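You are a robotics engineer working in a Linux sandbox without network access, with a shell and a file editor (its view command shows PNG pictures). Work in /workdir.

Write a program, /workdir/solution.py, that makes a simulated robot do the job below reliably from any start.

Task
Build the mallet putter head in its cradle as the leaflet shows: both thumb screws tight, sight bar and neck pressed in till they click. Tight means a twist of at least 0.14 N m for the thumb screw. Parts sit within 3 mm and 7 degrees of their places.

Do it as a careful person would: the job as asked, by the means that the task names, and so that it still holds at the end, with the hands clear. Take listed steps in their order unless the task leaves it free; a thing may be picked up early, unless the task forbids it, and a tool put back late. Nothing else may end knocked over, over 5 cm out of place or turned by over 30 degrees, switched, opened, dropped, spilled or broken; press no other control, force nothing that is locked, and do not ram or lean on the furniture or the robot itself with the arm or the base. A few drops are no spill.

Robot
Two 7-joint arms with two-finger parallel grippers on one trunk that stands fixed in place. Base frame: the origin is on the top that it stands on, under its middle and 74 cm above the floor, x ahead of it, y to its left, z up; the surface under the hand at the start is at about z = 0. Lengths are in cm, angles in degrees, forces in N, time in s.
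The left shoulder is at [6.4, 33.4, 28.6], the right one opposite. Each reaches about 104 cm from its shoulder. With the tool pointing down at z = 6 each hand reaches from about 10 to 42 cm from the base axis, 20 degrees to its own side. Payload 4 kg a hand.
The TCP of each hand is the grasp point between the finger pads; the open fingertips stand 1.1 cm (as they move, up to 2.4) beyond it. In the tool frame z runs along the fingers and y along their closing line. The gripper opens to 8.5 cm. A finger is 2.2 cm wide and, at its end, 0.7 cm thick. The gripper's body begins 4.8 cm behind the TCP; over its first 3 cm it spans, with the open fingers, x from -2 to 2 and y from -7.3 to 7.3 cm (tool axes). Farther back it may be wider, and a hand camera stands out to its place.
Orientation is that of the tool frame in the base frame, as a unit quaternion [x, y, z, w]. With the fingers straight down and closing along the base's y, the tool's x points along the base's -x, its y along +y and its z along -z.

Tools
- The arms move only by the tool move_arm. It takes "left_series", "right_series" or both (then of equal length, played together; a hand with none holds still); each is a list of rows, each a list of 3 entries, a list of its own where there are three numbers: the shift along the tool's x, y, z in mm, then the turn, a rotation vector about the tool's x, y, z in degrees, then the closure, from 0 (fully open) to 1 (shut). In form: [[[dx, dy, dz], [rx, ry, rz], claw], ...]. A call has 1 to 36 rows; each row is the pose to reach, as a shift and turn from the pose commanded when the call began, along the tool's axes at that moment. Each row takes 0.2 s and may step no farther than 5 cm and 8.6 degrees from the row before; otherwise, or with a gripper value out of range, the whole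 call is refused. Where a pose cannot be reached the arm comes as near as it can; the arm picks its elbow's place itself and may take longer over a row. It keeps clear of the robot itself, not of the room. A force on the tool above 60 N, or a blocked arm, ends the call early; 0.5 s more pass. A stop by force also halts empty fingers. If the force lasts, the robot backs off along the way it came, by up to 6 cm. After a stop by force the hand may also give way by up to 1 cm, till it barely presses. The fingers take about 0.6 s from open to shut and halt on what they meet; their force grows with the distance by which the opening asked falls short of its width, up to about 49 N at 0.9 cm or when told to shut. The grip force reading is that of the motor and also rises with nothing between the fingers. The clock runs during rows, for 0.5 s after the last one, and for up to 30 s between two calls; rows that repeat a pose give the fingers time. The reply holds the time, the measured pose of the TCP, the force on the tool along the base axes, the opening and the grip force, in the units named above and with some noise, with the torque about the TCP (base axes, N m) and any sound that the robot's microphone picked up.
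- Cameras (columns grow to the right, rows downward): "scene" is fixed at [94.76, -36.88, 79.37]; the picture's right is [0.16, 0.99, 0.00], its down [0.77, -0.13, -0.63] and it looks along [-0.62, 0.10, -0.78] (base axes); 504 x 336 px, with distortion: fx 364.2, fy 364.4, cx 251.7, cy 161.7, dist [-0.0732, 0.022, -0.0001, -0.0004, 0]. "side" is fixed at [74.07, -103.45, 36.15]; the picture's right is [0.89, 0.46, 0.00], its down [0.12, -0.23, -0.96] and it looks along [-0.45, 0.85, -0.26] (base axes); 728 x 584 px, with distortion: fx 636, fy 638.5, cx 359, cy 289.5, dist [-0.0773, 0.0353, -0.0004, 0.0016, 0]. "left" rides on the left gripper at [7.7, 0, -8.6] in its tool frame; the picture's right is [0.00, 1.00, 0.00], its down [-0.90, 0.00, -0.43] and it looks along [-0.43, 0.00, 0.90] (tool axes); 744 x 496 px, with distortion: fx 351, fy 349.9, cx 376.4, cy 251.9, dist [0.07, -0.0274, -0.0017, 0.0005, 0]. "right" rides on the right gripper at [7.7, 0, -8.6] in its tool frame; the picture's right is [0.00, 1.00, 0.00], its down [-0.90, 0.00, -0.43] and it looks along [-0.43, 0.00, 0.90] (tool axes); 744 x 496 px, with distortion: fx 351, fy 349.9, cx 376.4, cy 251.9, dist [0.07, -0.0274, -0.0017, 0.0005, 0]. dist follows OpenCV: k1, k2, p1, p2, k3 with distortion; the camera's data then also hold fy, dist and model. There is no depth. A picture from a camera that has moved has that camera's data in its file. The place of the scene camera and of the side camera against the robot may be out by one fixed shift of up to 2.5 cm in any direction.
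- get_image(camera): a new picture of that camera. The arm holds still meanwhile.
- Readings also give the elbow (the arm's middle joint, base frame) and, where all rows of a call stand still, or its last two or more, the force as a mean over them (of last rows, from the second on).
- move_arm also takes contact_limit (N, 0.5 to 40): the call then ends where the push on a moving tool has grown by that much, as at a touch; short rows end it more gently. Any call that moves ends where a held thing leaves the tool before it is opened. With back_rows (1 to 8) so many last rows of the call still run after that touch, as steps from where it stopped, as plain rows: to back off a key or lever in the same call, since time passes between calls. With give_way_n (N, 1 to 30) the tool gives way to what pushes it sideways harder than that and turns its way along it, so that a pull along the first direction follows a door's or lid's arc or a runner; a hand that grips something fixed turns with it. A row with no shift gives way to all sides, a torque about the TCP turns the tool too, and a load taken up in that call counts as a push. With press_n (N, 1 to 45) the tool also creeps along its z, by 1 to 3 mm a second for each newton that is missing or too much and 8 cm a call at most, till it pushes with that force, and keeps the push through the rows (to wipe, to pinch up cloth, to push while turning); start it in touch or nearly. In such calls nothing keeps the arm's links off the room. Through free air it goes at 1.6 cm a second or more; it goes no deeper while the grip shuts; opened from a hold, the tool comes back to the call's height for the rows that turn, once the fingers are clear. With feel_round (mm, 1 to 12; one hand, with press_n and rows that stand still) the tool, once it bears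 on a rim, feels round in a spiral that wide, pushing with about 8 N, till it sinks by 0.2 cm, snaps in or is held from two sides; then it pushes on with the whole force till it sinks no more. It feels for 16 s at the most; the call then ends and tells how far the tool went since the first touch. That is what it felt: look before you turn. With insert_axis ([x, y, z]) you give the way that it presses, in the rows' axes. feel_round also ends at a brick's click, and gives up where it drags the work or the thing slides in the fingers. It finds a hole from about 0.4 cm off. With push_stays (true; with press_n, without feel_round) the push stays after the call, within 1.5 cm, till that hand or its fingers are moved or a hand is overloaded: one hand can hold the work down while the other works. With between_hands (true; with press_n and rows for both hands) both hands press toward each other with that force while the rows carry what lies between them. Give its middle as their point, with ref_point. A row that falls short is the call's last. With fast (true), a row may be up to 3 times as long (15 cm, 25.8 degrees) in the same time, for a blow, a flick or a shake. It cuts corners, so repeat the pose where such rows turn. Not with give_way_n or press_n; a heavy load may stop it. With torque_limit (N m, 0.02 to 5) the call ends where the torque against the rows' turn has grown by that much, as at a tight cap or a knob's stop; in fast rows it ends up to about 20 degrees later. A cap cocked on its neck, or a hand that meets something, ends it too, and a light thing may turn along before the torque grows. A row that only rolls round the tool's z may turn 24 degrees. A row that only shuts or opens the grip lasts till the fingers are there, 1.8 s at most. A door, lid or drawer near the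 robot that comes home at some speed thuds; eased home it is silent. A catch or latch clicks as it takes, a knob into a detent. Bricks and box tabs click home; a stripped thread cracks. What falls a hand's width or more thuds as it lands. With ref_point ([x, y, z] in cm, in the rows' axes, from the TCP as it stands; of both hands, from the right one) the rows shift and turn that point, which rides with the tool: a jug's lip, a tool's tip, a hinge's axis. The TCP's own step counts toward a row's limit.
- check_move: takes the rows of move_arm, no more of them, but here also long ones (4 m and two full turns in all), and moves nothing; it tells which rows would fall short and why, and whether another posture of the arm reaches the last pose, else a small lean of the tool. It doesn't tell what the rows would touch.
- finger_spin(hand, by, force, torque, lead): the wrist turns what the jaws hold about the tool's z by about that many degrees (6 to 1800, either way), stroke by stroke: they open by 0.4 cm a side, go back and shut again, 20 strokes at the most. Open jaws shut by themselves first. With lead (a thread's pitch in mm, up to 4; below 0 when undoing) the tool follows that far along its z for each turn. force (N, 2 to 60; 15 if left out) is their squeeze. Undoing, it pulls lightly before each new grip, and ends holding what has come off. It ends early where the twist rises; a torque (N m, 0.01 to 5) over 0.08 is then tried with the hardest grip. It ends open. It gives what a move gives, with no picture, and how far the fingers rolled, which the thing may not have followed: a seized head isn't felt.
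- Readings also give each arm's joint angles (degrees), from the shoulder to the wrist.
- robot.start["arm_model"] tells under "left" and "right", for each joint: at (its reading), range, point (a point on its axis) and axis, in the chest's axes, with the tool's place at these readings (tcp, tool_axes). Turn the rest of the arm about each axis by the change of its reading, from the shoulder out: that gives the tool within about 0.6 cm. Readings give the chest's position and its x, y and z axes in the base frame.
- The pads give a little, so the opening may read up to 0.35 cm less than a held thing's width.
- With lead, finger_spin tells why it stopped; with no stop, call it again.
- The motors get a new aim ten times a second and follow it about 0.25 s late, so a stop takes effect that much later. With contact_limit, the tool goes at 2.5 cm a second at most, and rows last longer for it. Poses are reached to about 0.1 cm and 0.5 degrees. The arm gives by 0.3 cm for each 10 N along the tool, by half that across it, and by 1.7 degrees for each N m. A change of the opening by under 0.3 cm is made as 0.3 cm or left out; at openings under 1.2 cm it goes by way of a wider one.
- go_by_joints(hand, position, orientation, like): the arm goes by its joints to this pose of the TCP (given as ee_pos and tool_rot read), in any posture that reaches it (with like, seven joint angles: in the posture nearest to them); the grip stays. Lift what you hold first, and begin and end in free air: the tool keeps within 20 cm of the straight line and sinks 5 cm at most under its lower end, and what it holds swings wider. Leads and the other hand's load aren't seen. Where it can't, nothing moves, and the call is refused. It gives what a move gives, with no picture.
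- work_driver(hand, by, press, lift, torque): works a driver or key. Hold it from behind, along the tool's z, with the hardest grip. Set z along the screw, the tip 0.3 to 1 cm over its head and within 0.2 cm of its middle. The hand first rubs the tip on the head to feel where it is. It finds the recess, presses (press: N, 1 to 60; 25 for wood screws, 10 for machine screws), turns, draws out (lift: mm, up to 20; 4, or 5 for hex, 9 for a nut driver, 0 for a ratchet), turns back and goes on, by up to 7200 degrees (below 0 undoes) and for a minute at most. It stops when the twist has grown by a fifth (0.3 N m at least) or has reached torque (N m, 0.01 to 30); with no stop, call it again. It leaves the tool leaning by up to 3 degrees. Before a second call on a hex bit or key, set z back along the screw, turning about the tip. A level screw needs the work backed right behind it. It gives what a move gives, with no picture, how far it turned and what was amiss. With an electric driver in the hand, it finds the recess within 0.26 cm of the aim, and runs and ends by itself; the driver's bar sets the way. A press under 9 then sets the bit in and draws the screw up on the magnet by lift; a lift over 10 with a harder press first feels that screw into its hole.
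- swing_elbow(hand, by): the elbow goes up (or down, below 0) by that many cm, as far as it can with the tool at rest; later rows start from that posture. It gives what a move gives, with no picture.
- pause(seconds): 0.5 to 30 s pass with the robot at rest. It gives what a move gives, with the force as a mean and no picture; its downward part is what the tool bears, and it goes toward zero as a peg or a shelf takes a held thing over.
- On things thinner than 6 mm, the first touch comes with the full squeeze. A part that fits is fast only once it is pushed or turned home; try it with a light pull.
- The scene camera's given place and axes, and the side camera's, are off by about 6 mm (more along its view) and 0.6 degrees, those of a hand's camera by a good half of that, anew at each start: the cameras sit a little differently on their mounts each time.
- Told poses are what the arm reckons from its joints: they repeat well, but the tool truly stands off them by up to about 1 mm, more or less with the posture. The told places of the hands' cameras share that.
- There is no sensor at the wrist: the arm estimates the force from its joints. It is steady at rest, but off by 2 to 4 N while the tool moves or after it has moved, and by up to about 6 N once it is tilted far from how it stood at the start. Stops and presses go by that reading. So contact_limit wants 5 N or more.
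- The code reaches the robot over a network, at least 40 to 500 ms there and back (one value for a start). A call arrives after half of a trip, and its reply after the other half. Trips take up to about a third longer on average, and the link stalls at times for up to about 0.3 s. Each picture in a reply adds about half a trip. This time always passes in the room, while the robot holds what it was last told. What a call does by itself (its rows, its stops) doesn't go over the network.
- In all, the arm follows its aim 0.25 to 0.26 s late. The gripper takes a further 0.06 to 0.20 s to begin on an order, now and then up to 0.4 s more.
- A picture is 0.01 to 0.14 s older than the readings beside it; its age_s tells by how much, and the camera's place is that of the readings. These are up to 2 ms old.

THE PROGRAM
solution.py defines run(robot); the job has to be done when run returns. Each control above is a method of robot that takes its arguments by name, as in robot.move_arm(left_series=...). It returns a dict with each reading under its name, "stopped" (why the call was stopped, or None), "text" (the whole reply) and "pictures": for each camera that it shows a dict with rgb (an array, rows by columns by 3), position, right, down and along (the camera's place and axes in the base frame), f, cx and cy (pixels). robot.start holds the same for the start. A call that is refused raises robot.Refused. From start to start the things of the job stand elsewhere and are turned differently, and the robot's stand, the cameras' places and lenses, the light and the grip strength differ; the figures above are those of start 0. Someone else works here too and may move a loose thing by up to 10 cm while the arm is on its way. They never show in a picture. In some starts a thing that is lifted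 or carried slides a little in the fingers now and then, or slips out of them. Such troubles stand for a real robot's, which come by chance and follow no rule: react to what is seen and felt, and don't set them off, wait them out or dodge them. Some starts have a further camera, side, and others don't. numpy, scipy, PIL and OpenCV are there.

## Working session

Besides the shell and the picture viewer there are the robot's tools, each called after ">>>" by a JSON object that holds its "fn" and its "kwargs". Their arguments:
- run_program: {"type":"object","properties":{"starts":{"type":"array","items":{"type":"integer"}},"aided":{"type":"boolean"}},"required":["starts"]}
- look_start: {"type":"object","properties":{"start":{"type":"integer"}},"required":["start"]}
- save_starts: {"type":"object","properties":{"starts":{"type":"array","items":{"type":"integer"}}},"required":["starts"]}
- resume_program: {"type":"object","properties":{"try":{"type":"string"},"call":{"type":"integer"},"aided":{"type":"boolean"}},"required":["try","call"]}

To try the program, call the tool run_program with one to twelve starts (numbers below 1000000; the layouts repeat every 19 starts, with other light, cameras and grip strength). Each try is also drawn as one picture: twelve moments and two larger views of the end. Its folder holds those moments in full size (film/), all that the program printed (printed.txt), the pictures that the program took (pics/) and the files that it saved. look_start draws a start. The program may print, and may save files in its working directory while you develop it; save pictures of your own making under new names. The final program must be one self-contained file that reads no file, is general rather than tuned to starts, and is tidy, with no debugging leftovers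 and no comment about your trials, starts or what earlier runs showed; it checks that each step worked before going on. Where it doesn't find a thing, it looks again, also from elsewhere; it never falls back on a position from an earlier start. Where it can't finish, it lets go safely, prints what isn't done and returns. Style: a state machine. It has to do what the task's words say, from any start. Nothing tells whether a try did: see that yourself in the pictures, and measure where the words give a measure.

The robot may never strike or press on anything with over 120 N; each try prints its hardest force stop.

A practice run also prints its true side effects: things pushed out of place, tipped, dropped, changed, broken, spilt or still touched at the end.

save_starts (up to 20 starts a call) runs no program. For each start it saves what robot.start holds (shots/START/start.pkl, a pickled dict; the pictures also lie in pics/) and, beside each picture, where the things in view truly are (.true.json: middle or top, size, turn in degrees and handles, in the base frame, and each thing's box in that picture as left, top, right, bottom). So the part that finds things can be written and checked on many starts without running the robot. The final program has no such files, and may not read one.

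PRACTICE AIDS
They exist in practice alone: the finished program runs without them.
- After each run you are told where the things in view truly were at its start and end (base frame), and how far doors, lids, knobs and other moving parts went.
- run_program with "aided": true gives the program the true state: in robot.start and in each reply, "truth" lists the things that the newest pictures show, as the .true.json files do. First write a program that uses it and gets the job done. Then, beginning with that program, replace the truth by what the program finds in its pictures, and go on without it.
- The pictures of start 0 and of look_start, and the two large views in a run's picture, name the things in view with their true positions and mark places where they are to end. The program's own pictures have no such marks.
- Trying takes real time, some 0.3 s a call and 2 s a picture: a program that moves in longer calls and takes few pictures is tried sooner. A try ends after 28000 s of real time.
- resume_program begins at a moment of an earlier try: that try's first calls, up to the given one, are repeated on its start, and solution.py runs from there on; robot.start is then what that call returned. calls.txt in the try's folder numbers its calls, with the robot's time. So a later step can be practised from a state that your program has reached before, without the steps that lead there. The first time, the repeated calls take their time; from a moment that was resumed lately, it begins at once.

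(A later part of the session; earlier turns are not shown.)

```bash
cd /workdir && cat src/40_find.py
```

```text
# ------------------------------------------------------------------------------------------------
# The scene: what stands where
# ------------------------------------------------------------------------------------------------

WORK_DEPTH = 38.0
CELL = 0.35
TABLE = np.stack(np.meshgrid(np.arange(-12, 82, CELL), np.arange(-72, 62, CELL)), -1)
NECK_BERTHS = [flat(*BLOCK_SOCKET, 0.2, yaw) for yaw in (0, 90, 180, 270)]
BERTHS = {INSERT: [shift(*BLOCK_SLOT, 0.2)],
          NECK: [berth @ shift(z=0.6) @ turn(*lean) @ shift(z=-0.6)
                 for berth in NECK_BERTHS for lean in ((0, 0), (5, 0), (4, 4))],
          SCREW: [shift(*place, 0.3) for place in BLOCK_HOLES]}


def lifted(points, heights):
    return np.concatenate([points, np.broadcast_to(heights, points.shape[:-1])[..., None]], -1)


def sharpest(views, point, count):
    """The views that show a point largest."""
    views = [view for view in views if view.shows(view.project(point))]
    return sorted(views, key=lambda view: np.linalg.norm(view.eye - point))[:count]


def blobs(image, size):
    return cv2.GaussianBlur(image, (0, 0), size) - cv2.GaussianBlur(image, (0, 0), 2 * size)


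class Scene:
    """The things on the table, as far as they are known.  phantoms: those that were not there
    when they were looked at again."""

    def __init__(self):
        self.things, self.phantoms = [], []
        self.table = np.zeros(TABLE.shape[:2], bool)
        self.mat = np.zeros(TABLE.shape[:2], np.float32)

    def all(self, kind):
        return [thing for thing in self.things if thing.kind is kind]

    def first(self, kind):
        return next(iter(self.all(kind)), None)

    def missing(self):
        return [kind for kind, count in STOCK.items() if len(self.all(kind)) < count]

    def wanted(self, kind):
        """How many of the kind are still to be seen clearly."""
        return STOCK[kind] - sum(thing.seated or thing.score > CLEAR for thing in self.all(kind))

    def loose(self):
        return [thing for thing in self.things if thing.kind.pinches and not thing.seated]

    def refutes(self, reading):
        """Whether a dim reading is no better than one there that has proved false."""
        return any(phantom.kind is reading.kind and np.linalg.norm(phantom.centre - reading.centre) < 2
                   and reading.score < CLEAR and reading.scale < 1.1 * phantom.scale
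                   for phantom in self.phantoms)

    def around(self, thing, reach):
        return [other for other in self.things if other is not thing and other.kind is not LEAFLET
                and np.linalg.norm(other.centre - thing.centre)
                < other.solid.radius + thing.solid.radius + reach]

    def depth(self, points):
        """How far points are behind the cradle, towards the wall."""
        cradle = self.first(CRADLE)
        return apply(inverse(cradle.pose), points)[..., 1] if cradle else np.zeros(points.shape[:-1])

    def height(self, places, kind):
        """How high the things that could carry one of this kind stand at the places (x, y)."""
        heights = np.zeros(places.shape[:-1])
        carriers = CARRIERS[:CARRIERS.index(kind) if kind in CARRIERS else None]
        for thing in self.things:
            if thing.seated or thing.kind in carriers and not thing.held:
                near = np.linalg.norm(places - thing.centre[:2], axis=-1) < thing.solid.radius
                if near.any():
                    back = inverse(thing.pose)
                    starts = apply(back, lifted(places[near], 20.0))
                    drop = thing.solid.hit(starts, np.tile(-back[:3, 2], (len(starts), 1)))
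                    heights[near] = np.maximum(heights[near], 20 - drop)
        return heights

    def gap(self, balls, ignore=()):
        """For each set of balls (pose, ball, 4), the least gap to the table and what is on it.
        Gaps over 2 count as 2; tall things and the wall behind the leaflet get a margin."""
        centres, radii = balls[..., :3].reshape(-1, 3), balls[..., 3].reshape(-1)
        gaps = np.minimum(centres[:, 2] - radii, 2.0)
        solids = [(thing.solid, thing.pose, 1.5 if thing.kind is LEAFLET else 0.0)
                  for thing in self.things if thing not in ignore]
        for solid, pose, margin in solids + [(POLE, np.eye(4), 0.7)]:
            corners = apply(pose, solid.corners)
            near = np.flatnonzero(centres[:, 2] - radii < corners[:, 2].max() + 2 + margin)
            for axis in (0, 1):
                reach = radii[near] + 2 + margin
                near = near[(centres[near, axis] + reach > corners[:, axis].min())
                            & (centres[near, axis] - reach < corners[:, axis].max())]
            if len(near):
                distance = solid.distance(apply(inverse(pose), centres[near]))
                gaps[near] = np.minimum(gaps[near], distance - radii[near] - margin)
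        gaps = np.minimum(gaps, WORK_DEPTH - self.depth(centres) - radii)
        return gaps.reshape(balls.shape[:2]).min(1)

    def note_mat(self, views):
        """Keeps track of the cells where the bare mat shows.  The table is convex, and reaches as
        far as its mat has been seen."""
        votes = sum(sample(np.where(view.coloured("mat"), 1, -1).astype(np.float32) * view.clear,
                           view.project(lifted(TABLE, 0.0))) for view in views)
        self.mat = np.where(np.abs(votes) > 0.5, 0.6 * self.mat + votes, self.mat)
        cells = cv2.erode((votes > 0.5).astype(np.uint8), np.ones((7, 7), np.uint8)) | self.table
        if cells.any():
            self.table = cv2.fillConvexPoly(cells, cv2.convexHull(cv2.findNonZero(cells)), 1) > 0

    def room(self, but):
        """For each cell of the table, how far it is to anything but that thing and the bare mat."""
        def fill(prisms, pose, value):
            for prism in prisms:
                outline = (apply(pose, prism.corners)[:, :2] - TABLE[0, 0]) / CELL
                cv2.fillConvexPoly(bare, cv2.convexHull(np.rint(outline).astype(np.int32)), value)

        bare = cv2.medianBlur((self.table & (self.mat >= 0)).astype(np.uint8), 5)
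        fill([rod(but.solid.radius + 1, 0, 1)], shift(*but.centre), 1)
        fill(POLE.add[:2], np.eye(4), 0)
        for thing in self.things:
            if thing is not but:
                fill(thing.solid.add, thing.pose, 0)
        return CELL * cv2.distanceTransform(bare, cv2.DIST_L2, 5)

    def evidence(self, view, colour, but=None):
        """For each pixel 1 if it has the colour, -1 if it has another, and 0 if that tells
        nothing.  What known things show of themselves never counts for the colour."""
        plain = np.where(view.coloured(colour), 1, -1).astype(np.float32)
        evidence = plain.copy()
        for thing in sorted(self.things, key=lambda thing: CARRIERS.index(thing.kind) if thing.kind in CARRIERS else 9):
            cover = view.silhouette(thing.solid, thing.pose)
            if thing is but or not cover.any():
                continue
            area = cv2.dilate(cover, np.ones((17, 17) if thing.kind is LEAFLET else (5, 5), np.uint8)) > 0
            own = area & view.coloured(thing.kind.colour)
            if thing.kind is CRADLE:
                top = view.silhouette(Solid(CRADLE.solid.add[:1]), thing.pose) > 0
                grey, light = view.coloured("steel"), view.colours[1]
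                evidence[area & grey & ~top] = 0
                evidence[top & grey & (light < np.median(light[cover > 0]) + 0.45)] = -1
            elif thing.kind is BODY:
                evidence[own & (plain > 0)] = 0
            elif thing.kind in CARRIERS:
                evidence[cover > 0] = plain[cover > 0]
                evidence[own] = -1
            else:
                evidence[area if thing.kind is LEAFLET else own] = 0
        return evidence * view.clear


class Search:
    """Looks for things of one kind in some views; but: a known thing that is sought anew."""

    def __init__(self, scene, kind, views, but=None):
        self.scene, self.kind, self.views, self.but = scene, kind, views, but
        self.evidence = {view: scene.evidence(view, kind.colour, but) for view in views}

    def places(self):
        """Where there is about the right amount of the kind's colour, likeliest first."""
        kind = self.kind
        points = lifted(TABLE, self.scene.height(TABLE, kind) + kind.size[2].clip(0, 2) * 0.6)
        total, weights = np.zeros(TABLE.shape[:2]), np.full(TABLE.shape[:2], 1e-9)
        for view, evidence in self.evidence.items():
            values = sample(evidence, view.project(points))
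            weight = np.abs(values) * (40 / np.linalg.norm(points - view.eye, axis=-1)) ** 4
            total, weights = total + weight * (values > 0), weights + weight
        size = max(0.4 * kind.solid.radius, 0.7) / CELL
        footprint = np.zeros((101, 101), np.float32)
        for prism in kind.solid.add:
            outline = apply(kind.rests[0], prism.corners)[:, :2] / CELL + 50
            cv2.fillConvexPoly(footprint, cv2.convexHull(np.rint(outline).astype(np.int32)), 1)
        response = blobs((total / weights).astype(np.float32), size) / blobs(footprint, size).max()
        peaks = response >= cv2.dilate(response, np.ones((2 * int(size) + 1,) * 2, np.uint8))
        peaks &= (response > 0.25) & (weights > 0.1) & self.scene.table & (self.scene.depth(points) < 28)
        return TABLE[peaks][np.argsort(np.abs(np.log(response[peaks])))]

    def outline_match(self, pose, views, patches, place, cell):
        """How well the outline of the thing, shifted to its best place, matches the patches of
        colour that the views show round the place; and the pose so shifted.  Grey sides count
        for little, as they may mirror the mat."""
        height, total = apply(pose, self.kind.solid.centre)[2], 0
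        for view, patch in zip(views, patches):
            whole, top = np.zeros((2, 45, 45), np.uint8)
            for prism in self.kind.solid.add:
                rays = apply(pose, prism.corners) - view.eye
                shadow = view.eye + rays * (height - view.eye[2]) / rays[:, 2:]
                outline = np.rint(16 * ((shadow[:, :2] - place) / cell + 22)).astype(np.int32)
                cv2.fillConvexPoly(whole, cv2.convexHull(outline), 1, shift=4)
                cv2.fillConvexPoly(top, cv2.convexHull(outline[rays[:, 2] >= np.median(rays[:, 2])]), 1, shift=4)
            inside = top + 0.2 * whole if self.kind.grey else whole
            ring = cv2.dilate(whole, np.ones((5, 5), np.uint8)) - whole
            template = (inside / inside.sum() - ring / ring.sum()).astype(np.float32)
            total = total + cv2.matchTemplate(patch, template, cv2.TM_CCORR) / len(views) / 2
        _, score, _, best = cv2.minMaxLoc(total)
        return score, shift(*cell * (np.array(best) - 9)) @ pose

    def outlines(self, place, count):
        """The resting poses near a place whose outlines match the colour best; each way of lying
        gets its turn before a second guess at another."""
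        kind, cell = self.kind, self.kind.solid.radius / 13
        offsets = cell * np.stack(np.meshgrid(*[np.arange(-31, 32)] * 2), -1)
        levels = np.unique(self.scene.height(place + offsets[22:41:9, 22:41:9], kind).round(1))
        views, ranked = sharpest(self.views, np.r_[place, 1.0], 2), []
        for level, rest in itertools.product(levels[-3:] if views else (), kind.rests):
            points = lifted(place + offsets, level + apply(rest, kind.solid.centre)[2])
            patches = [sample(self.evidence[view], view.project(points)) for view in views]
            matches = [self.outline_match(flat(*place, level, yaw) @ rest, views, patches, place, cell)
                       for yaw in kind.yaws(rest, 12)]
            chosen = []
            for score, pose in sorted(matches, key=lambda match: -match[0]):
                if score > 0.3 and len(chosen) < 4 and all(kind.mismatch(pose, other)[1] > 25 for other in chosen):
                    ranked.append((score - 0.06 * len(chosen), pose))
                    chosen.append(pose)
        ranked.sort(key=lambda match: -match[0])
        return [pose for score, pose in ranked[:count] if score > ranked[0][0] - 0.3]

    def leaning(self, pose):
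        """The pose, lowered on to whatever is under it so that its middle comes lowest."""
        centre = apply(pose, self.kind.solid.centre)
        points = apply(pose, self.kind.balls[:, :3]) - centre
        ground = self.scene.height(centre[:2] + 0.9 * points[:, :2], self.kind)
        height, slope_x, slope_y = linprog(
            [1, 0, 0], -np.c_[np.ones(len(points)), points[:, :2]], points[:, 2] - ground,
            bounds=[(0, None), (-0.7, 0.7), (-0.7, 0.7)]).x
        lean = swung(shift(*centre[:2], height), 2, (-slope_x, -slope_y, 1))
        return lean @ shift(*-centre) @ pose

    def grounded(self, pose, eye):
        """The pose, moved along the line of sight till it touches what is under it."""
        centre, points = apply(pose, self.kind.solid.centre), apply(pose, self.kind.balls[:, :3])
        ground = self.scene.height(0.1 * centre[:2] + 0.9 * points[:, :2], self.kind)
        return shift(*(centre - eye) * (points[:, 2] - ground).min() / (eye - centre)[2]) @ pose

    def tipped(self, thing, lean):
        """The thing's pose if it shows in the same place, but leans by these angles."""
        middle = shift(*thing.solid.centre)
        eye = min((view.eye for view in self.views), key=lambda eye: np.linalg.norm(eye - thing.centre))
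        return self.grounded(thing.pose @ middle @ turn(*lean) @ inverse(middle), eye)

    def agreement(self, pose, views, others):
        """How well the colour fills the outline of the thing at this pose, and ends there."""
        inner, outer = [], []
        for view in views:
            pixels = view.project(apply(pose, self.kind.solid.corners))
            low, high = pixels.min(0), pixels.max(0)
            step = max((high - low).max() / 40, 1.0)
            grid = np.stack(np.meshgrid(*[np.arange(a - 4 * step, b + 4 * step, step)
                                          for a, b in zip(low, high)]), -1)
            rays = view.rays(grid)
            depths = [thing.solid.hit(apply(inverse(thing.pose), view.eye[None]),
                                      rays @ thing.pose[:3, :3]).reshape(grid.shape[:2])
                      for thing in [Thing(self.kind, pose)] + others]
            inside = np.isfinite(depths[0]) & (depths[0] <= np.min(depths, axis=0) + 0.1)
            near = cv2.dilate(inside.astype(np.uint8), np.ones((7, 7), np.uint8)) > 0
            values = sample(self.evidence[view], grid)
            over = view.eye + depths[0][inside, None] * rays[inside.ravel()] + 0.1 * UP
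            upward = np.clip(10 * self.kind.solid.distance(apply(inverse(pose), over)), 0.2, 1)
            inner.append(np.maximum(values[inside], -upward if self.kind.grey else -1))
            outer.append(values[near & np.isinf(depths[0])])
        inner, outer = np.concatenate(inner), np.concatenate(outer)
        return (inner.sum() / (0.7 * np.abs(inner).sum() + 0.3 * len(inner) + 1)
                - outer.sum() / (0.7 * np.abs(outer).sum() + 0.3 * len(outer) + 1)) / 2

    def measure(self, pose, spread, error):
        """The thing near a pose that may be off by so many cm, fitted to the edges and rated."""
        thing = Thing(self.kind, pose, spread)
        views = sharpest(self.views, thing.centre, 3)
        if views:
            others = [other for other in self.scene.around(thing, 0.5) if other is not self.but]
            thing.scale = views[0].scale(thing.centre)
            thing.matches = fit_edges([thing], views, spread, reaches_for(error, thing.scale), others)
            if spread is LOOSE:
                thing.pose = self.grounded(thing.pose, views[0].eye)
                thing.matches = fit_edges([thing], views, (0.5, 0.5, 0.04, 3, 3, 5), (3, 2, 2), others)
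            shown = max(view.share_shown(thing) for view in views)
            thing.colour = self.agreement(thing.pose, views, others) * np.interp(shown, (0.3, 0.75), (0, 1))
        return thing

    def in_berths(self, place=None):
        """Readings of the holes of the parts block that are meant for the kind, or of those near a place."""
        block = self.scene.first(BLOCK)
        poses = [block.pose @ berth for berth in BERTHS.get(self.kind, ())] if block else []
        return [self.measure(pose, SHAKY if self.kind is NECK else FIRM, 0.4) for pose in poses
                if place is None or np.linalg.norm(pose[:2, 3] - place) < self.kind.solid.radius]

    def examine(self, place):
        """The best reading of what lies at a place."""
        kind, error = self.kind, 0.25 + 0.09 * self.kind.solid.radius
        found = [self.measure(pose, FIRM, error) for pose in self.outlines(place, 4 if kind in CARRIERS else 9)]
        found.sort(key=lambda thing: -thing.merit)
        best = max(found[:1] + self.in_berths(place) + [Thing(kind, shift(*place))], key=lambda thing: thing.merit)
        if kind.pinches and found:
            usual = [thing for thing in found if thing.usual][:1]
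            starts = [pose for thing in dict.fromkeys(found[:2] + usual) for pose in [self.leaning(thing.pose)]
                      if kind.mismatch(pose, thing.pose)[1] > 6]
            if kind is BAR and best.edges < 0.75:
                starts += [self.tipped(thing, lean) for thing in usual
                           for lean in ((0, 25), (0, -25), (15, 0), (-15, 0))]
            for pose in starts + [best.pose] * (kind in (CROWN, BAR)):
                thing = self.measure(pose, LOOSE, error)
                if thing.merit > best.merit + (0.02 if kind is CROWN else 0.04):
                    best = thing
        return best

    def candidates(self, wanted):
        """Readings of the likely places, till enough of them are beyond doubt."""
        found = self.in_berths()
        for place in self.places()[:wanted + 8]:
            sure = [thing for thing in found if thing.score > SURE]
            if len(sure) >= wanted:
                break
            if not any(np.linalg.norm(thing.centre[:2] - place) < self.kind.solid.radius for thing in sure):
                found.append(self.examine(place))
        return [thing for thing in found if thing.score > LIKELY]


def find_things(scene, views):
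    """Adds to the scene the missing things that the views show, large ones first.  A thing that
    has been seen only dimly gives way to a better find."""
    scene.note_mat(views)
    groups = [[kind] for kind in CARRIERS] + [[kind for kind in STOCK if kind not in CARRIERS]]
    for kinds in groups:
        found = [thing for kind in kinds if scene.wanted(kind)
                 for thing in Search(scene, kind, views).candidates(scene.wanted(kind))]
        added = []
        for thing in sorted(found, key=lambda thing: -thing.score - 0.01 * thing.solid.radius):
            if scene.refutes(thing) or any(thing.overlaps(other) for other in added + scene.all(thing.kind)):
                continue
            if thing.kind not in scene.missing():
                weakest = min(scene.all(thing.kind), key=lambda other: other.score + other.seated)
                if weakest.seated or weakest.score > min(CLEAR, thing.score - 0.05):
                    continue
                scene.things.remove(weakest)
            added.append(thing)
            scene.things.append(thing)
        if kinds == [CRADLE]:
            if CRADLE in scene.missing():
                return
            if not scene.first(LEAFLET):
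                scene.things.append(find_leaflet(scene, views))


def review_things(scene, views, point):
    """Measures anew the loose things round a point, and forgets those that are not there."""
    view = views[-1]
    for thing in sorted(scene.things, key=lambda thing: -thing.solid.radius):
        if (thing.seated or thing.held or thing.kind is LEAFLET or view.share_shown(thing) < 0.7
                or not view.shows(view.project(thing.centre))
                or np.linalg.norm(thing.centre - point) > 15 + thing.solid.radius):
            continue
        search = Search(scene, thing.kind, views, thing)
        fresh = search.measure(thing.pose, thing.spread, 0.4)
        if fresh.score < SURE or fresh.scale > 1.25 * thing.scale:
            fresh = max(fresh, search.examine(thing.centre[:2]), key=lambda reading: reading.merit)
        if fresh.score < LIKELY:
            scene.things.remove(thing)
            scene.phantoms.append(thing)
        elif fresh.scale > 0.8 * thing.scale or np.linalg.norm(fresh.centre - thing.centre) > 0.5:
            thing.adopt(fresh)


class Imprint:
    """The edges of a thing just where one picture shows them; it stands in for the thing's solid."""

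    def __init__(self, thing, view, centre):
        points, pixels, normals = view.model_edges(thing.solid, thing.pose)
        offsets, strength = view.find_edges(pixels, normals, 2.5)
        depths = np.linalg.norm(apply(thing.pose, points) - view.eye, axis=1)[:, None]
        pixels, plain = pixels + offsets[:, None] * normals, edge_trust(strength) > 0.3
        here, beside = (apply(inverse(thing.pose), view.eye + depths * view.rays(at))[plain]
                        for at in (pixels, pixels + normals[:, ::-1] * (-1, 1)))
        self.points, self.tangents, self.centre = here, unit(beside - here), centre

    def visible_edges(self, _):
        return self.points, self.tangents


class Hold:
    """A part in the fingers.  pose: the part's in the tool frame."""

    def __init__(self, kind, pose, view):
        """view: a picture taken as the jaws have just shut."""
        self.kind, self.pads = kind, shift(z=tip_reach(view.opening) - 0.4)
        part = self.fit(kind.solid, pose, view, (0.15, 0.03, 0.04, 1, 2, 1))
        self.pose = inverse(view.tool) @ part.pose
        self.imprint = Imprint(part, view, (inverse(self.pose) @ self.pads)[:3, 3])

    def fit(self, solid, pose, view, spread):
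        part = Thing(self.kind, view.tool @ pose)
        part.solid = solid
        reaches = reaches_for(0.2, view.scale(part.centre))
        part.matches = fit_edges([part], [view], spread, reaches, axes=view.tool[:3, :3])
        return part

    def follow(self, view):
        """Finds out from a later picture whether the part has slid between the pads, and how."""
        starts = [self.pads @ shift(*-drop * view.tool[2, :3] * (1, 0, 1)) @ turn(y=angle)
                  @ inverse(self.pads) @ self.pose for drop in (0, 0.3, 0.6) for angle in (-9, 0, 9)]
        firm = self.fit(self.imprint, self.pose, view, (0.02, 0.02, 0.02, 0.3, 0.3, 0.3))
        slid = max((self.fit(self.imprint, start, view, (0.12, 0.02, 0.25, 1, 5, 1)) for start in starts),
                   key=lambda part: part.edges)
        if slid.edges > firm.edges + 0.05:
            self.pose = inverse(view.tool) @ slid.pose


def find_leaflet(scene, views):
    """The leaflet stands behind the cradle: print within the rim of its front, and none without."""
    front = shift(y=-9.65) @ turn(x=-27.6)
    along, up = np.linspace(-20, 20, 15), np.linspace(1, 22, 6)
    inside = apply(front, [(x, 0, 0.8) for x in along] + [(x, 0, z) for x in (-20.2, 20.2) for z in up])
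    outside = np.vstack([[(x, -10.8, 0) for x in along],
                         apply(front, [(x, 0, z) for x in (-22, 22) for z in up])])
    points, signs = np.vstack([inside, outside]), np.repeat([1, -1], len(inside))
    maps = [(view, scene.evidence(view, "print")) for view in views]
    cradle = scene.first(CRADLE).pose

    def rate(guesses):
        world = carried([cradle @ flat(x, y, 0, yaw) for x, y, yaw in guesses], np.c_[points, signs])
        return sum(sample(evidence, view.project(world[..., :3])) @ signs for view, evidence in maps)

    x, y, yaw = climb(rate, (-30, 15, -30), (30, 40, 30), (3, 0.8, 2))
    return Thing(LEAFLET, cradle @ flat(x, y, 0, yaw))
```

```bash
cd /workdir && cat src/50_arm.py src/55_scene.py src/65_rig.py
```

```text
# ------------------------------------------------------------------------------------------------
# Arms
# ------------------------------------------------------------------------------------------------

ROW_SHIFT, ROW_TURN = 4.2, 7.6


def line(start, goal, step=ROW_SHIFT):
    """Poses from start (left out) straight to goal, a row apart."""
    distance, angle = difference(start, goal)
    count = int(max(distance / step, angle / ROW_TURN)) + 1
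    return [between(start, goal, k / count) for k in range(1, count + 1)]


def raised(pose, by):
    return shift(z=by) @ pose


class Chain:
    """The kinematics of an arm."""

    def __init__(self, start, side):
        model = start["arm_model"][side]
        chest = pose_of(np.array(start["chest axes"], float).T, start["chest position"])
        self.at, self.range = np.array(model["at"], float), np.array(model["range"], float)
        self.tool = chest @ pose_of(Rotation.from_matrix(np.array(model["tool_axes"]).T).as_matrix(),
                                    model["tcp"])
        points, axes = apply(chest, model["point"]), unit(np.array(model["axis"]) @ chest[:3, :3].T)
        self.base = np.array([points[0, 0], points[0, 1], 0.0])
        self.shoulder = np.array([points[0, 0], points[0, 1], points[1, 2]])
        self.lines = np.stack([np.c_[points, np.ones(7)], np.c_[axes, np.zeros(7)]], -1)
        self.twists = np.zeros((7, 4, 4))
        self.twists[:, :3, :3] = cross(np.eye(3)[None], axes[:, None])
        self.twists[:, :3, 3] = cross(points, axes)
        self.squares = self.twists @ self.twists

    def forward(self, joints):
        """The pose of the tool, and a point and the axis of each joint."""
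        angles = np.radians(joints - self.at)[:, None, None]
        frames = np.eye(4) + np.sin(angles) * self.twists + (1 - np.cos(angles)) * self.squares
        for k in range(1, 7):
            frames[k] = frames[k - 1] @ frames[k]
        lines = frames @ self.lines
        return frames[6] @ self.tool, lines[:, :3, 0], lines[:, :3, 1]

    def follow(self, joints, poses):
        """The joint angles along the poses, each reached by the least motion, as the arm does it.
        None if a pose is out of reach or a joint comes near its limit."""
        margin = np.array([5, 5, 5, 2.5, 6, 4, 6])
        low = np.minimum(self.range[:, 0] + margin, joints - 0.3)
        high = np.maximum(self.range[:, 1] - margin, joints + 0.3)
        track = []
        tool, points, axes = self.forward(joints)
        for pose in poses:
            for _ in range(12):
                error = np.concatenate([
                    pose[:3, 3] - tool[:3, 3],
                    30 * np.radians(rotation_vector(pose[:3, :3] @ tool[:3, :3].T))])
                if error @ error < 0.02:
                    break
                slopes = np.concatenate([cross(axes, tool[:3, 3] - points), 30 * axes], 1)
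                step = np.degrees(slopes @ np.linalg.solve(slopes.T @ slopes + np.eye(6), error))
                joints = joints + step * min(1, 10 / np.abs(step).max())
                tool, points, axes = self.forward(joints)
            else:
                return None
            if (joints < low).any() or (joints > high).any():
                return None
            track.append(joints)
        return track

    def link_balls(self, joints):
        """Balls that cover the base and the upper arm (the first 13), and the forearm."""
        points = self.forward(joints)[1]
        stations = ((self.base, self.shoulder, (4.9, 4.9, 4.9, 5.0, 5.6, 6.6)),
                    (self.shoulder, points[3], (7.2, 6.6, 5.6, 5.2, 5.2, 5.8, 6.6)),
                    (points[3], points[5], (6.6, 5.6, 5.0, 4.6, 4.8, 5.2)))
        return np.vstack([np.c_[np.linspace(a, b, len(radii)), radii] for a, b, radii in stations])

    def to_polar(self, tool):
        """Radius and azimuth of the wrist, height of the TCP, the tool's lean (two) and roll."""
        x, y, _ = apply(tool, (0, 0, -WRIST)) - self.base
        azimuth = np.degrees(np.arctan2(y, x))
        local = turn(z=-azimuth) @ tool
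        plumb = swung(local, 2, -UP)
        lean = rotation_vector(local[:3, :3] @ plumb[:3, :3].T)
        return np.array([np.hypot(x, y), azimuth, tool[2, 3], lean[0], lean[1], yaw_of(plumb)])

    def from_polar(self, polar):
        radius, azimuth, height, lean_x, lean_y, roll = polar
        tool = (shift(*self.base) @ turn(z=azimuth) @ shift(radius) @ turn(lean_x, lean_y)
                @ turn(z=roll) @ turn(x=180) @ shift(z=WRIST))
        tool[2, 3] = height
        return tool

    def sweep(self, start, goal, winding=0, bow=0.0):
        """Poses from start to goal round the arm's base, bowed in or out on the way."""
        start = self.to_polar(start)
        change = self.to_polar(goal) - start + (0, 0, 0, 0, 0, winding)

        def at(share):
            bowed = bow * np.sin(np.pi * share)
            return self.from_polar(start + share * change + (bowed, 0, 0, 0, 0, 0))

        marks = [at(k / 8) for k in range(9)]
        rates = np.array([difference(a, b) for a, b in zip(marks, marks[1:])])
        count = int(8 * (rates / (ROW_SHIFT, ROW_TURN)).max()) + 1
        return [at(k / count) for k in range(1, count)] + [goal]

    def strain(self, tools):
        """How awkward tool poses are with the elbow up; inf where they are out of reach."""
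        offset = tools[:, :3, 3] - WRIST * tools[:, :3, 2] - self.shoulder
        span = np.linalg.norm(offset, axis=1)
        along = offset / span[:, None]
        above = unit(UP - along * along[:, 2:])
        cosine = np.clip((31.4 ** 2 + span ** 2 - 42.1 ** 2) / (2 * 31.4 * span), -1, 1)[:, None]
        forearm = cosine * along - np.sqrt(1 - cosine ** 2) * above
        bend = np.degrees(np.arccos(np.clip((forearm * tools[:, :3, 2]).sum(1), -1, 1)))
        inwards = -(unit(offset[:, :2]) * unit(tools[:, :2, 0])).sum(1)
        strain = (np.clip(31 - span, 0, None) / 4 + np.clip(span - 65, 0, None) / 5
                  + np.clip(bend - 95, 0, None) / 10 + 3 * np.clip(inwards - 0.6, 0, None))
        return np.where((span > 25.3) & (span < 72.3) & (bend < 113), strain, np.inf)


class Arm:
    """An arm with its hand and camera.  Both arms share the newest readings and the sounds heard."""

    def __init__(self, robot, side, readings, sounds):
        self.robot, self.side, self.readings, self.sounds = robot, side, readings, sounds
        self.chain, self.lens = Chain(robot.start, side), Lens()
        self.asked = FULL_OPENING
        self.parked, self.parking, self.parked_balls = False, None, None
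        self.open_views = []

    def read(self, name):
        return np.array(self.readings[self.side + "_" + name], float)

    @property
    def tool(self):
        return pose_of(Rotation.from_quat(self.read("tool_rot")).as_matrix(), self.read("ee_pos"))

    @property
    def joints(self):
        return self.read("joint angles")

    @property
    def opening(self):
        return float(np.clip(self.read("opening"), 0, FULL_OPENING))

    def balls(self, joints=None):
        """Balls that cover the arm and its hand, as it stands or at other joint angles."""
        joints = self.joints if joints is None else joints
        hand = carried(self.chain.forward(joints)[0], hand_balls(FULL_OPENING))[0]
        return np.vstack([self.chain.link_balls(joints), hand[hand[:, 3] > 0]])

    def call(self, control, **arguments):
        try:
            reply = getattr(self.robot, control)(**arguments)
        except self.robot.Refused as refusal:
            return {"stopped": f"refused: {refusal}", "text": ""}
        self.readings.update(reply)
        if reply.get("heard"):
            self.sounds.append(str(reply["heard"]))
        return reply

    def rows(self, poses):
        back, claw = inverse(self.tool), float(1 - self.asked / FULL_OPENING)
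        return [[(10 * step[:3, 3]).tolist(), rotation_vector(step[:3, :3]).tolist(), claw]
                for step in (back @ pose for pose in poses)]

    def move(self, poses, checked=False, **options):
        """Runs through the poses; gives why the arm stopped early, or None."""
        poses = list(poses)
        while poses:
            start = self.tool
            poses[:1] = line(start, poses[0], 4.9)
            count = next((k for k, pose in enumerate(poses)
                          if k == 36 or difference(start, pose)[1] > 125), len(poses))
            if checked and not self.can_reach(poses[:count]):
                return "out of reach"
            series = {self.side + "_series": self.rows(poses[:count])}
            stopped = self.call("move_arm", **series, **options)["stopped"]
            if stopped:
                return stopped
            poses = poses[count:]
        return None

    def settle(self, pose, tolerance=0.02):
        """Takes out what is left between the measured pose and the wanted one."""
        for _ in range(3):
            distance, angle = difference(self.tool, pose)
            if distance < tolerance and angle < 10 * tolerance:
                break
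            self.move([pose])

    def set_opening(self, opening):
        self.asked = float(np.clip(opening, 0, FULL_OPENING))
        self.move([self.tool])

    def raise_elbow(self):
        """Swings the elbow back over the line from the shoulder to the wrist, if it has strayed."""
        points = self.chain.forward(self.joints)[1] - self.chain.shoulder
        if abs(points[3] @ unit(cross(UP, points[5]))) > 9:
            self.call("swing_elbow", hand=self.side, by=30)

    def can_reach(self, poses):
        """Asks the robot, which also knows how near it may come to itself."""
        return "fall short" not in self.call("check_move", **{self.side + "_series": self.rows(poses)})["text"]

    def view(self, picture, other):
        blinds = np.vstack([self.chain.link_balls(self.joints)[:13], other.balls()])
        return View(picture, self.lens, self.tool, self.opening, blinds)

    def look(self, other):
        return self.view(self.robot.get_image(camera=self.side)["pictures"][self.side], other)


# ------------------------------------------------------------------------------------------------
# Keeping clear of things
# ------------------------------------------------------------------------------------------------

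def ball_gap(balls, others):
    """The least gap between balls (pose, ball, 4) and others (the same, or one set for all)."""
    others = others.reshape((-1,) + others.shape[-2:])
    squares = ((balls[..., :3] ** 2).sum(-1)[:, :, None] + (others[..., :3] ** 2).sum(-1)[:, None]
               - 2 * balls[..., :3] @ others[..., :3].transpose(0, 2, 1))
    gaps = np.sqrt(np.maximum(squares, 0)) - balls[:, :, None, 3] - others[:, None, :, 3]
    return gaps.min((1, 2))


class Router:
    """Finds ways for an arm while the other one stands still."""

    def __init__(self, scene, arm, other_balls):
        self.scene, self.chain, self.other_balls = scene, arm.chain, other_balls

    def gaps(self, track, poses, balls, ignore):
        """At each pose, the gap round the hand (given as balls) and the gap round the arm."""
        hand = carried(poses, balls)
        links = np.array([self.chain.link_balls(joints) for joints in track])
        arm = np.min([self.scene.gap(links[:, 7:], ignore),
                      ball_gap(np.concatenate([hand, links[:, 6:]], 1), self.other_balls) - 0.5,
                      ball_gap(hand, links[:, :13])], axis=0)
        return self.scene.gap(hand, ignore), arm

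    def straight(self, joints, poses, ignore=()):
        """The joint angles at the end of a short way close to the work, or None."""
        track = self.chain.follow(joints, poses)
        if track is None or self.gaps(track, poses, HAND_BALLS, ignore)[1].min() < 0:
            return None
        return track[-1]

    def route(self, joints, start, goal, balls, ignore=(), floor=0.0):
        """A way through free air and the joint angles at its end, or None.  The balls cover the
        hand and its load; between the ends they keep above the floor."""
        lows = [(lambda at: (at[0, :, 2] - at[0, :, 3]).min())(carried(pose, balls))
                for pose in (start, goal)]
        roll = self.chain.to_polar(goal)[5] - self.chain.to_polar(start)[5]
        windings = [0] if abs(roll) < 100 else [0, -360 * np.sign(roll)]
        shapes = ((0, 0), (5, 0), (0, -10), (11, 0), (5, 8), (11, -14), (31, 0), (31, -15))
        for (height, bow), winding in itertools.product(shapes, windings):
            top, end = (raised(pose, max(max(height, floor) - low, 0))
                        for pose, low in zip((start, goal), lows))
            poses = line(start, top) + self.chain.sweep(top, end, winding, bow) + line(end, goal)
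            poses = [b for a, b in zip([start] + poses, poses) if not np.allclose(a, b)] or [goal]
            hand = self.scene.gap(carried([start] + poses, balls), ignore)
            if hand[1:].min() < min(1.0, hand[0] - 0.1, max(hand[-1] - 0.1, 0.2)):
                continue
            track = self.chain.follow(joints, poses)
            if track is not None:
                arm = self.gaps([joints] + track, [start] + poses, balls, ignore)[1]
                if arm[1:].min() >= min(0.0, arm[0] - 0.1) and arm[-1] >= 0:
                    return poses, track[-1]
        return None


# ------------------------------------------------------------------------------------------------
# Both arms in the scene
# ------------------------------------------------------------------------------------------------

SURVEY_HEIGHT = 31.0
NEAR, WIDE, FAR = 20.0, 25.0, 38.0


class Rig:
    """Moves the arms through free air, one at a time, and looks about with their cameras."""

    def __init__(self, robot, scene):
        readings = dict(robot.start)
        self.scene, self.eyes, self.sounds = scene, [], []
        self.arms = [Arm(robot, side, readings, self.sounds) for side in ("left", "right")]

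    def other(self, arm):
        return self.arms[arm is self.arms[0]]

    def look(self, arm):
        """A picture from where the hand is.  The first few with open jaws calibrate the lens."""
        view = arm.look(self.other(arm))
        if arm.opening > FULL_OPENING - 0.05 and len(arm.open_views) < 6:
            arm.open_views.append(view)
            calibrate_by_pads(arm.open_views)
        return view

    def travel(self, arm, goal, balls=None, ignore=(), floor=TRAVEL_HEIGHT):
        """Goes through free air to the goal; tells whether it got there."""
        balls = hand_balls(round(max(arm.opening, arm.asked), 1)) if balls is None else balls
        router = Router(self.scene, arm, self.other(arm).balls())
        way = router.route(arm.joints, arm.tool, goal, balls, ignore, floor)
        if way is None:
            return False
        arm.parked = False
        if arm.move(way[0], checked=True):
            return False
        distance, angle = difference(arm.tool, goal)
        return distance < 1.0 and angle < 3

    def rise(self, arm):
        arm.move(line(arm.tool, raised(arm.tool, max(SURVEY_HEIGHT - arm.tool[2, 3], 0.1))))

    def choose_parking(self, arm):
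        """A pose out of the other arm's way that the room allows."""
        outward, balls = 1 if arm.side == "left" else -1, hand_balls(FULL_OPENING)
        router = Router(self.scene, arm, self.other(arm).balls())
        for azimuth in (35, 15, 0, -12, -25):
            pose = arm.chain.from_polar((28, outward * azimuth, SURVEY_HEIGHT, 0, 0, 0))
            way = router.route(arm.joints, arm.tool, pose, balls)
            if way and self.scene.gap(carried(pose, balls))[0] > 1:
                arm.parking, arm.parked_balls = pose, arm.balls(way[1])
                return
        arm.parking, arm.parked_balls = arm.tool, arm.balls()

    def park(self, arm):
        if arm.parked:
            return
        if not self.travel(arm, arm.parking, floor=12):
            self.rise(arm)
            arm.raise_elbow()
            self.travel(arm, arm.parking, floor=12)
        arm.raise_elbow()
        arm.parked, arm.parked_balls = True, arm.balls()

    def send(self, choices, opening):
        """Brings a hand to one of the choices (cost, arm, pose), the cheapest that can be reached,
        with the other arm parked.  Gives that choice, or None."""
        for choice in sorted(choices, key=lambda choice: choice[0] + 0.5 * choice[1].parked):
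            _, arm, pose = choice
            router = Router(self.scene, arm, self.other(arm).parked_balls)
            if router.route(arm.joints, arm.tool, pose, hand_balls(opening), (), TRAVEL_HEIGHT):
                self.park(self.other(arm))
                arm.asked = opening
                if self.travel(arm, pose):
                    arm.raise_elbow()
                    return choice
        return None

    def look_at(self, point, distance, arm=None, like=None):
        """A picture of the point from a new side, by that arm if it can; or None."""
        choice = self.send([
            (cost + 3 * (arm not in (None, each)), each, tool) for each in self.arms
            for cost, tool in viewpoints(self.scene, each, point, distance,
                                         each.tool if like is None else like, self.eyes)], FULL_OPENING)
        if choice is None:
            return None
        view = self.look(choice[1])
        self.eyes.append(view.eye)
        return view

    def widest_opening(self, tool, width):
        """How far the jaws can open round a part at this pose, and on the way to and from it."""
        poses = [tool] + line(tool, hover_of(tool), 1.0)
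        for slack in (2.0, 1.6, 1.3, 1.0):
            if self.scene.gap(carried(poses, hand_balls(round(width + slack, 1)))).min() > 0.08:
                return width + slack
        return width + LEAST_SLACK
```

```bash
cd /workdir && cat src/60_plan.py
```

```text
# ------------------------------------------------------------------------------------------------
# Planning grips and transfers
# ------------------------------------------------------------------------------------------------

FINGER_MARGIN = 0.12
DROP = 0.3
LEAST_SLACK = 0.8
STEEPEST = 67.0
TRAVEL_HEIGHT = 5.0
STOP_COST = 3.0


class Grip:
    """The pose of the tool in the frame of a part that it holds."""

    def __init__(self, pose, width, cost):
        self.pose, self.width, self.cost = pose, width, cost


@functools.lru_cache(maxsize=None)
def grips_of(kind):
    """For each pinch and slant, the grips that hold best and keep the fingers off the floor as the
    part is taken in any one way of lying and is set down in any other, or into its seat."""
    rests = [rest[2] for rest in kind.rests]
    floors = rests + [np.array([0, 0, 1, -kind.sink])]
    floors += [rest + (0, 0, 0, DROP - 0.01) for rest in rests[:kind.stands] if len(rests) > 1]
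    sides, depths = np.array(list(itertools.product(np.linspace(-0.9, 0.9, 19),
                                                    np.linspace(-0.2, 1.3, 31)))).T

    def inside(points):
        """How far points lie within the outline of the pads, for each place of these."""
        return np.minimum(1.1 - np.abs(points[:, 0] - sides[:, None]), depths[:, None] - points[:, 2])

    grips = []
    for pinch, slant in itertools.product(kind.pinches, range(-180, 180, 15)):
        aim = pinch.frame @ DOWN @ turn(y=slant)
        facing = [k for k, floor in enumerate(floors) if abs(floor[:3] @ aim[:3, 1]) < 0.1
                  and angle_between(floor[:3], -aim[:3, 2]) < STEEPEST]
        if not facing:
            continue
        patch = np.array(list(itertools.product(np.linspace(-1, 1, 9), [0], np.linspace(-1, 1, 15))))
        cover = inside(apply(inverse(aim) @ pinch.frame, patch * (pinch.patch[0], 0, pinch.patch[1])))
        costs = pinch.cost + 3 * (1 - np.clip(cover / 0.4, 0, 1).mean(1)) + 0.15 * np.abs(sides) + 0.1 * depths
        edges = apply(inverse(aim), kind.solid.edges()[0][:, 0])
        beside = edges[np.abs(np.abs(edges[:, 1]) - pinch.width / 2 - 0.4) < 0.32]
        usable = (cover.max(1) > 0.2) & (inside(beside).max(1, initial=-1) < -0.04)
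        tools = np.array([aim @ shift(side, 0, depth - tip_reach(pinch.width))
                          for side, depth in zip(sides, depths)])
        shut, ajar = (carried(tools, hand_balls(pinch.width + slack)) for slack in (0.12, LEAST_SLACK))
        for balls, margin in ((shut, 0.02), (ajar, 0.1)):
            gaps = kind.solid.distance(balls[usable, :, :3]) - balls[usable, :, 3]
            usable[usable] = gaps.min(1) > margin
        above = {k: usable & ((shut[..., :3] @ floors[k][:3] + floors[k][3] - shut[..., 3]).min(1) > FINGER_MARGIN)
                 for k in facing}
        best = {np.argmin(np.where(above[a] & above[b], costs, np.inf))
                for a, b in itertools.product(facing, facing) if a <= len(rests) and (above[a] & above[b]).any()}
        grips += [Grip(tools[k] @ turn(z=flip), pinch.width, costs[k]) for k in best for flip in (0, 180)]
    return grips


def drop_for(tools, width):
    """How far hands at these poses have to rise for their fingers to keep off the mat."""
    balls = carried(tools, hand_balls(width))
    return np.maximum(FINGER_MARGIN - (balls[..., 2] - balls[..., 3]).min(1), 0)


def unlikeness(these, those):
    """For each pair of poses, from 0 where they are turned alike to 4 where half a turn apart."""
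    return 3 - np.einsum("aij,bij->ab", these[:, :3, :3], those[:, :3, :3])


def hover_of(tool):
    return raised(tool @ shift(z=-3), 3)


class Stand:
    """A pose at which a part is taken or left.  rim: the height of the surface that it sinks into
    there, or is set on.  tools (spin, grip): the poses of a hand that holds it there.
    costs (arm, spin, grip): how much each of these is to be avoided.  landing: the same for a hand
    that brings the part, which may let go of it just over the mat."""

    def __init__(self, pose, rim, tools, costs):
        self.pose, self.rim, self.tools, self.costs = pose, rim, tools, costs
        self.landing = self

    def rule_out(self, arm, tool, angle=10):
        turned = 3 - np.einsum("sgij,ij->sg", self.tools[..., :3, :3], tool[:3, :3])
        near = np.linalg.norm(self.tools[..., :3, 3] - tool[:3, 3], axis=-1) < 1.5
        self.costs[arm][near & (turned < np.radians(angle) ** 2)] = np.inf


class Transfer:
    """One carrying of a thing by an arm, from one pose of the tool to another.  The goal is the
    thing's pose at its end."""

    def __init__(self, arm, thing, grip, pick, place, goal, rim):
        self.arm, self.thing, self.grip = arm, thing, grip
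        self.pick, self.place, self.goal, self.rim = pick, place, goal, rim
        self.to_seat = self.back = False

    def turn_back(self):
        self.place, self.goal = self.pick, self.pick @ inverse(self.grip.pose)
        self.rim -= self.depth()
        self.to_seat, self.back = False, True

    def balls(self):
        """What the hand and its load take up."""
        load = carried(inverse(self.grip.pose), self.thing.kind.balls)[0]
        return np.vstack([hand_balls(self.grip.width), load])

    def depth(self):
        """How far the thing sinks in at its goal."""
        return self.rim - apply(self.goal, self.thing.solid.corners)[:, 2].min()

    def above_goal(self):
        return raised(self.place, self.depth() + (3.0 if self.thing.kind in CARRIERS else 2.0))


class Planner:
    """Plans the moving of one thing, with the arm that is not at work taken as parked."""

    def __init__(self, scene, arms, thing, banned=(), ignore=()):
        """banned: arms and poses with which a hold has failed."""
        self.scene, self.arms, self.thing, self.banned = scene, arms, thing, banned
        self.ignore, self.grips = [thing, *ignore], grips_of(thing.kind)
        self.routers = [Router(scene, arm, other.parked_balls) for arm, other in zip(arms, arms[::-1])]
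        self.bases = np.vstack([arm.parked_balls[:6] for arm in arms])
        self.reached, self.carries = {}, {}

    def stand(self, pose, rim=0.0, care=1.0, drop=0.0):
        """care: how much a leaning hand is to be avoided there.  drop: how far the part may fall."""
        kind = self.thing.kind
        if kind.round and 20 < tilt_of(pose) < 160:
            pose = pose @ turn(z=np.degrees(np.arctan2(pose[2, 1], pose[2, 0])))
        tools = (pose @ kind.spins)[:, None] @ np.array([grip.pose for grip in self.grips])
        leans, slopes = lean_of(tools), np.abs(tools[..., 2, 1])
        costs = np.where((leans < STEEPEST) & (slopes < (0.2 if kind.round else 0.6)),
                         care * ((leans / 45) ** 2 + leans / 60), np.inf)
        strains = np.array([arm.chain.strain(tools.reshape(-1, 4, 4)).reshape(costs.shape)
                            for arm in self.arms])
        costs[np.isinf(strains.min(0))] = np.inf
        for width in {grip.width for grip in self.grips}:
            chosen = np.isfinite(costs) & [grip.width == width for grip in self.grips]
            if drop and chosen.any():
                falls = np.minimum(drop_for(tools[chosen], width), drop)
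                tools[chosen, 2, 3] += falls
                costs[chosen] += falls
            for slack, lift in ((0.0, 0.0), (LEAST_SLACK, 0.0), (1.5, 0.5)):
                chosen &= np.isfinite(costs)
                if chosen.any():
                    balls = carried(shift(z=lift) @ tools[chosen], hand_balls(width + slack))
                    gaps = self.scene.gap(balls, self.ignore)
                    if lift:
                        crowding = np.clip(3.5 - ball_gap(balls, self.bases), 0, None)
                        costs[chosen] += 2 * np.clip(0.6 - gaps, 0, 1) + crowding
                    else:
                        costs[chosen] += np.where(gaps > 0.03, 0, np.inf)
        stand = Stand(pose, rim, tools, costs + strains)
        for arm, tool in self.banned:
            stand.rule_out(self.arms.index(arm), tool, 20)
        return stand

    def free_spots(self):
        """Places on the bare mat with room for the thing and the hand, and their costs."""
        scene, thing = self.scene, self.thing
        room = scene.room(thing) - np.hypot(*thing.kind.size[:2]) / 2
        reach, home, way = ([np.linalg.norm(TABLE - point[:2], axis=-1) for point in points] for points in (
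            [arm.chain.base for arm in self.arms], [scene.first(CRADLE).centre], [thing.centre]))
        costs = (0.4 * np.clip(5 - room, 0, None) + 0.01 * (home[0] + way[0])
                 + 0.02 * np.abs(np.array(reach) - 40).min(0))
        costs[(room < 1.5) | (np.min(reach, axis=0) < 20) | (scene.depth(lifted(TABLE, 0.0)) > 14)] = np.inf
        spots = []
        while len(spots) < 10 and np.isfinite(costs.min()):
            best = np.unravel_index(np.argmin(costs), costs.shape)
            spots.append((costs[best], TABLE[best]))
            costs[np.linalg.norm(TABLE - TABLE[best], axis=-1) < 9] = np.inf
        return spots

    def stops(self):
        """Stands at which the thing can be left for a new grip."""
        kind, stands = self.thing.kind, []
        present = max(range(len(kind.rests)), key=lambda k: kind.rests[k][2, :3] @ self.thing.pose[2, :3])
        for cost, spot in self.free_spots():
            for rest in (kind.rests[k] for k in sorted({*range(kind.stands), present})):
                for yaw in kind.yaws(rest, 45):
                    stands.append(self.stand(flat(*spot, 0, yaw) @ rest))
                    stands[-1].landing = self.stand(stands[-1].pose, drop=DROP)
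                    stands[-1].landing.costs += STOP_COST + cost
        block = self.scene.first(BLOCK)
        for berth in NECK_BERTHS if block and kind is NECK else ():
            stands.append(self.stand(block.pose @ berth, block.pose[2, 3] + 1.4))
            stands[-1].landing = self.stand(stands[-1].pose, stands[-1].rim)
            stands[-1].landing.costs += STOP_COST
        return [stand for stand in stands if np.isfinite(stand.costs).any()]

    def reach(self, a, tool, grip):
        """The joint angles with which the empty hand gets to a hold and lifts from it, or None."""
        key = a, grip, tool.round(3).tobytes()
        if key not in self.reached:
            arm, router, ajar = self.arms[a], self.routers[a], hand_balls(grip.width + LEAST_SLACK)
            entry = line(hover_of(tool), tool, 1.0)
            balls = carried(entry, ajar)
            own = self.thing.solid.distance(apply(grip.pose @ inverse(tool), balls[..., :3])) - balls[..., 3]
            way = (min(self.scene.gap(balls, self.ignore).min(), own.min()) > 0.03
                   and router.route(arm.joints, arm.tool, hover_of(tool), ajar, self.ignore, TRAVEL_HEIGHT))
            ending = entry[1::2] + [raised(tool, 3)]
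            self.reached[key] = router.straight(way[1], ending, self.ignore) if way else None
        return self.reached[key]

    def can_carry(self, a, transfer):
        key = a, transfer.pick.round(3).tobytes(), transfer.place.round(3).tobytes()
        if key not in self.carries:
            router, joints = self.routers[a], self.reach(a, transfer.pick, transfer.grip)
            way = router.route(joints, raised(transfer.pick, 3), transfer.above_goal(), transfer.balls(),
                               self.ignore, TRAVEL_HEIGHT)
            ending = [transfer.place] + line(transfer.place, hover_of(transfer.place), 2.0)
            self.carries[key] = bool(way) and router.straight(way[1], ending, self.ignore) is not None
        return self.carries[key]

    def link(self, source, target, a, g):
        """The transfer between two stands by that arm and grip.  If it does not work out, the
        costs of the stands are raised, and it gives None."""
        picks, places = source.tools[:, g], target.tools[:, g]
        costs = source.costs[a, :, g, None] + target.costs[a, :, g] + 0.1 * unlikeness(picks, places)
        i, j = np.unravel_index(np.argmin(costs), costs.shape)
        for stand, tool in ((source, picks[i]), (target, places[j])):
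            if self.reach(a, tool, self.grips[g]) is None:
                stand.rule_out(a, tool)
                return None
        transfer = Transfer(self.arms[a], self.thing, self.grips[g], picks[i], places[j],
                            target.pose @ self.thing.kind.spins[j], target.rim)
        if self.can_carry(a, transfer):
            return transfer
        source.costs[a, i, g] += 0.3
        target.costs[a, j, g] += 2.0
        return None

    def search(self, stands, endings, limit):
        """The transfers of the cheapest chain from the first stand on that stands the test.
        endings: what it costs to end at each stand."""
        efforts = np.add.outer([0.4 * arm.parked for arm in self.arms], [grip.cost + 0.01 for grip in self.grips])
        for _ in range(200):
            picks = np.array([stand.costs.min(1) + efforts for stand in stands], np.float32)
            links = picks[:, None] + np.array([stand.landing.costs.min(1) for stand in stands], np.float32)
            costs, before = dijkstra(links.min((2, 3)), indices=0, return_predecessors=True)
            chain = [np.argmin(costs + endings)]
            if not (costs + endings)[chain[0]] < limit:
                break
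            self.cost = (costs + endings)[chain[0]]
            while chain[0]:
                chain.insert(0, before[chain[0]])
            transfers = [self.link(stands[s], stands[t].landing,
                                   *np.unravel_index(np.argmin(links[s, t]), efforts.shape))
                         for s, t in zip(chain, chain[1:])]
            if all(transfers):
                return transfers
        return []

    def plan(self, seat=None, rim=0.0):
        """The transfers that bring the thing to its seat, or with no seat out of the way."""
        stands = [self.stand(self.thing.pose)]
        if np.isinf(stands[0].costs).all():
            return []
        if seat is None:
            stands += [stand for stand in self.stops() if difference(stand.pose, self.thing.pose)[0] > 5]
            usual = self.thing.kind.rests[0][2, :3]
            endings = [np.inf] + [angle_between(stand.pose[2, :3], usual) / 30 for stand in stands[1:]]
            return self.search(stands, endings, np.inf)
        stands.append(self.stand(seat, rim, 2.0))
        transfers = self.search(stands, [np.inf, 0], STOP_COST + 2.5)
        if not transfers:
            stands += self.stops()
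            transfers = self.search(stands, [np.inf, 0] + [np.inf] * (len(stands) - 2), 40)
        if transfers:
            transfers[-1].to_seat = True
        return transfers


def viewpoints(scene, arm, point, distance, like, eyes):
    """Costs and tool poses from which the arm's camera sees the point well, the handiest first.
    like: a pose to keep near.  eyes: places from which it has been looked at already."""
    aim = DOWN @ shift(*-apply(MOUNT, distance * unit((0, -0.06, 1))))
    leans = [(0, 0)] + list(itertools.product((18, 33), range(0, 360, 45)))
    tools = np.array([shift(*point) @ turn(z=way) @ turn(y=lean) @ turn(z=yaw - way) @ aim
                      for lean, way in leans for yaw in range(0, 360, 20)])
    costs = arm.chain.strain(tools) + lean_of(tools) / 12 + 0.15 * unlikeness(like[None], tools)[0]
    for eye in eyes:
        costs += 3 * np.exp(-(((tools @ MOUNT)[:, :3, 3] - eye) ** 2).sum(1) / (0.5 * distance) ** 2)
    costs[scene.gap(carried(tools, hand_balls(FULL_OPENING))) < 1.5] = np.inf
    return [(costs[k], tools[k]) for k in np.argsort(costs)[:25] if np.isfinite(costs[k])]
```

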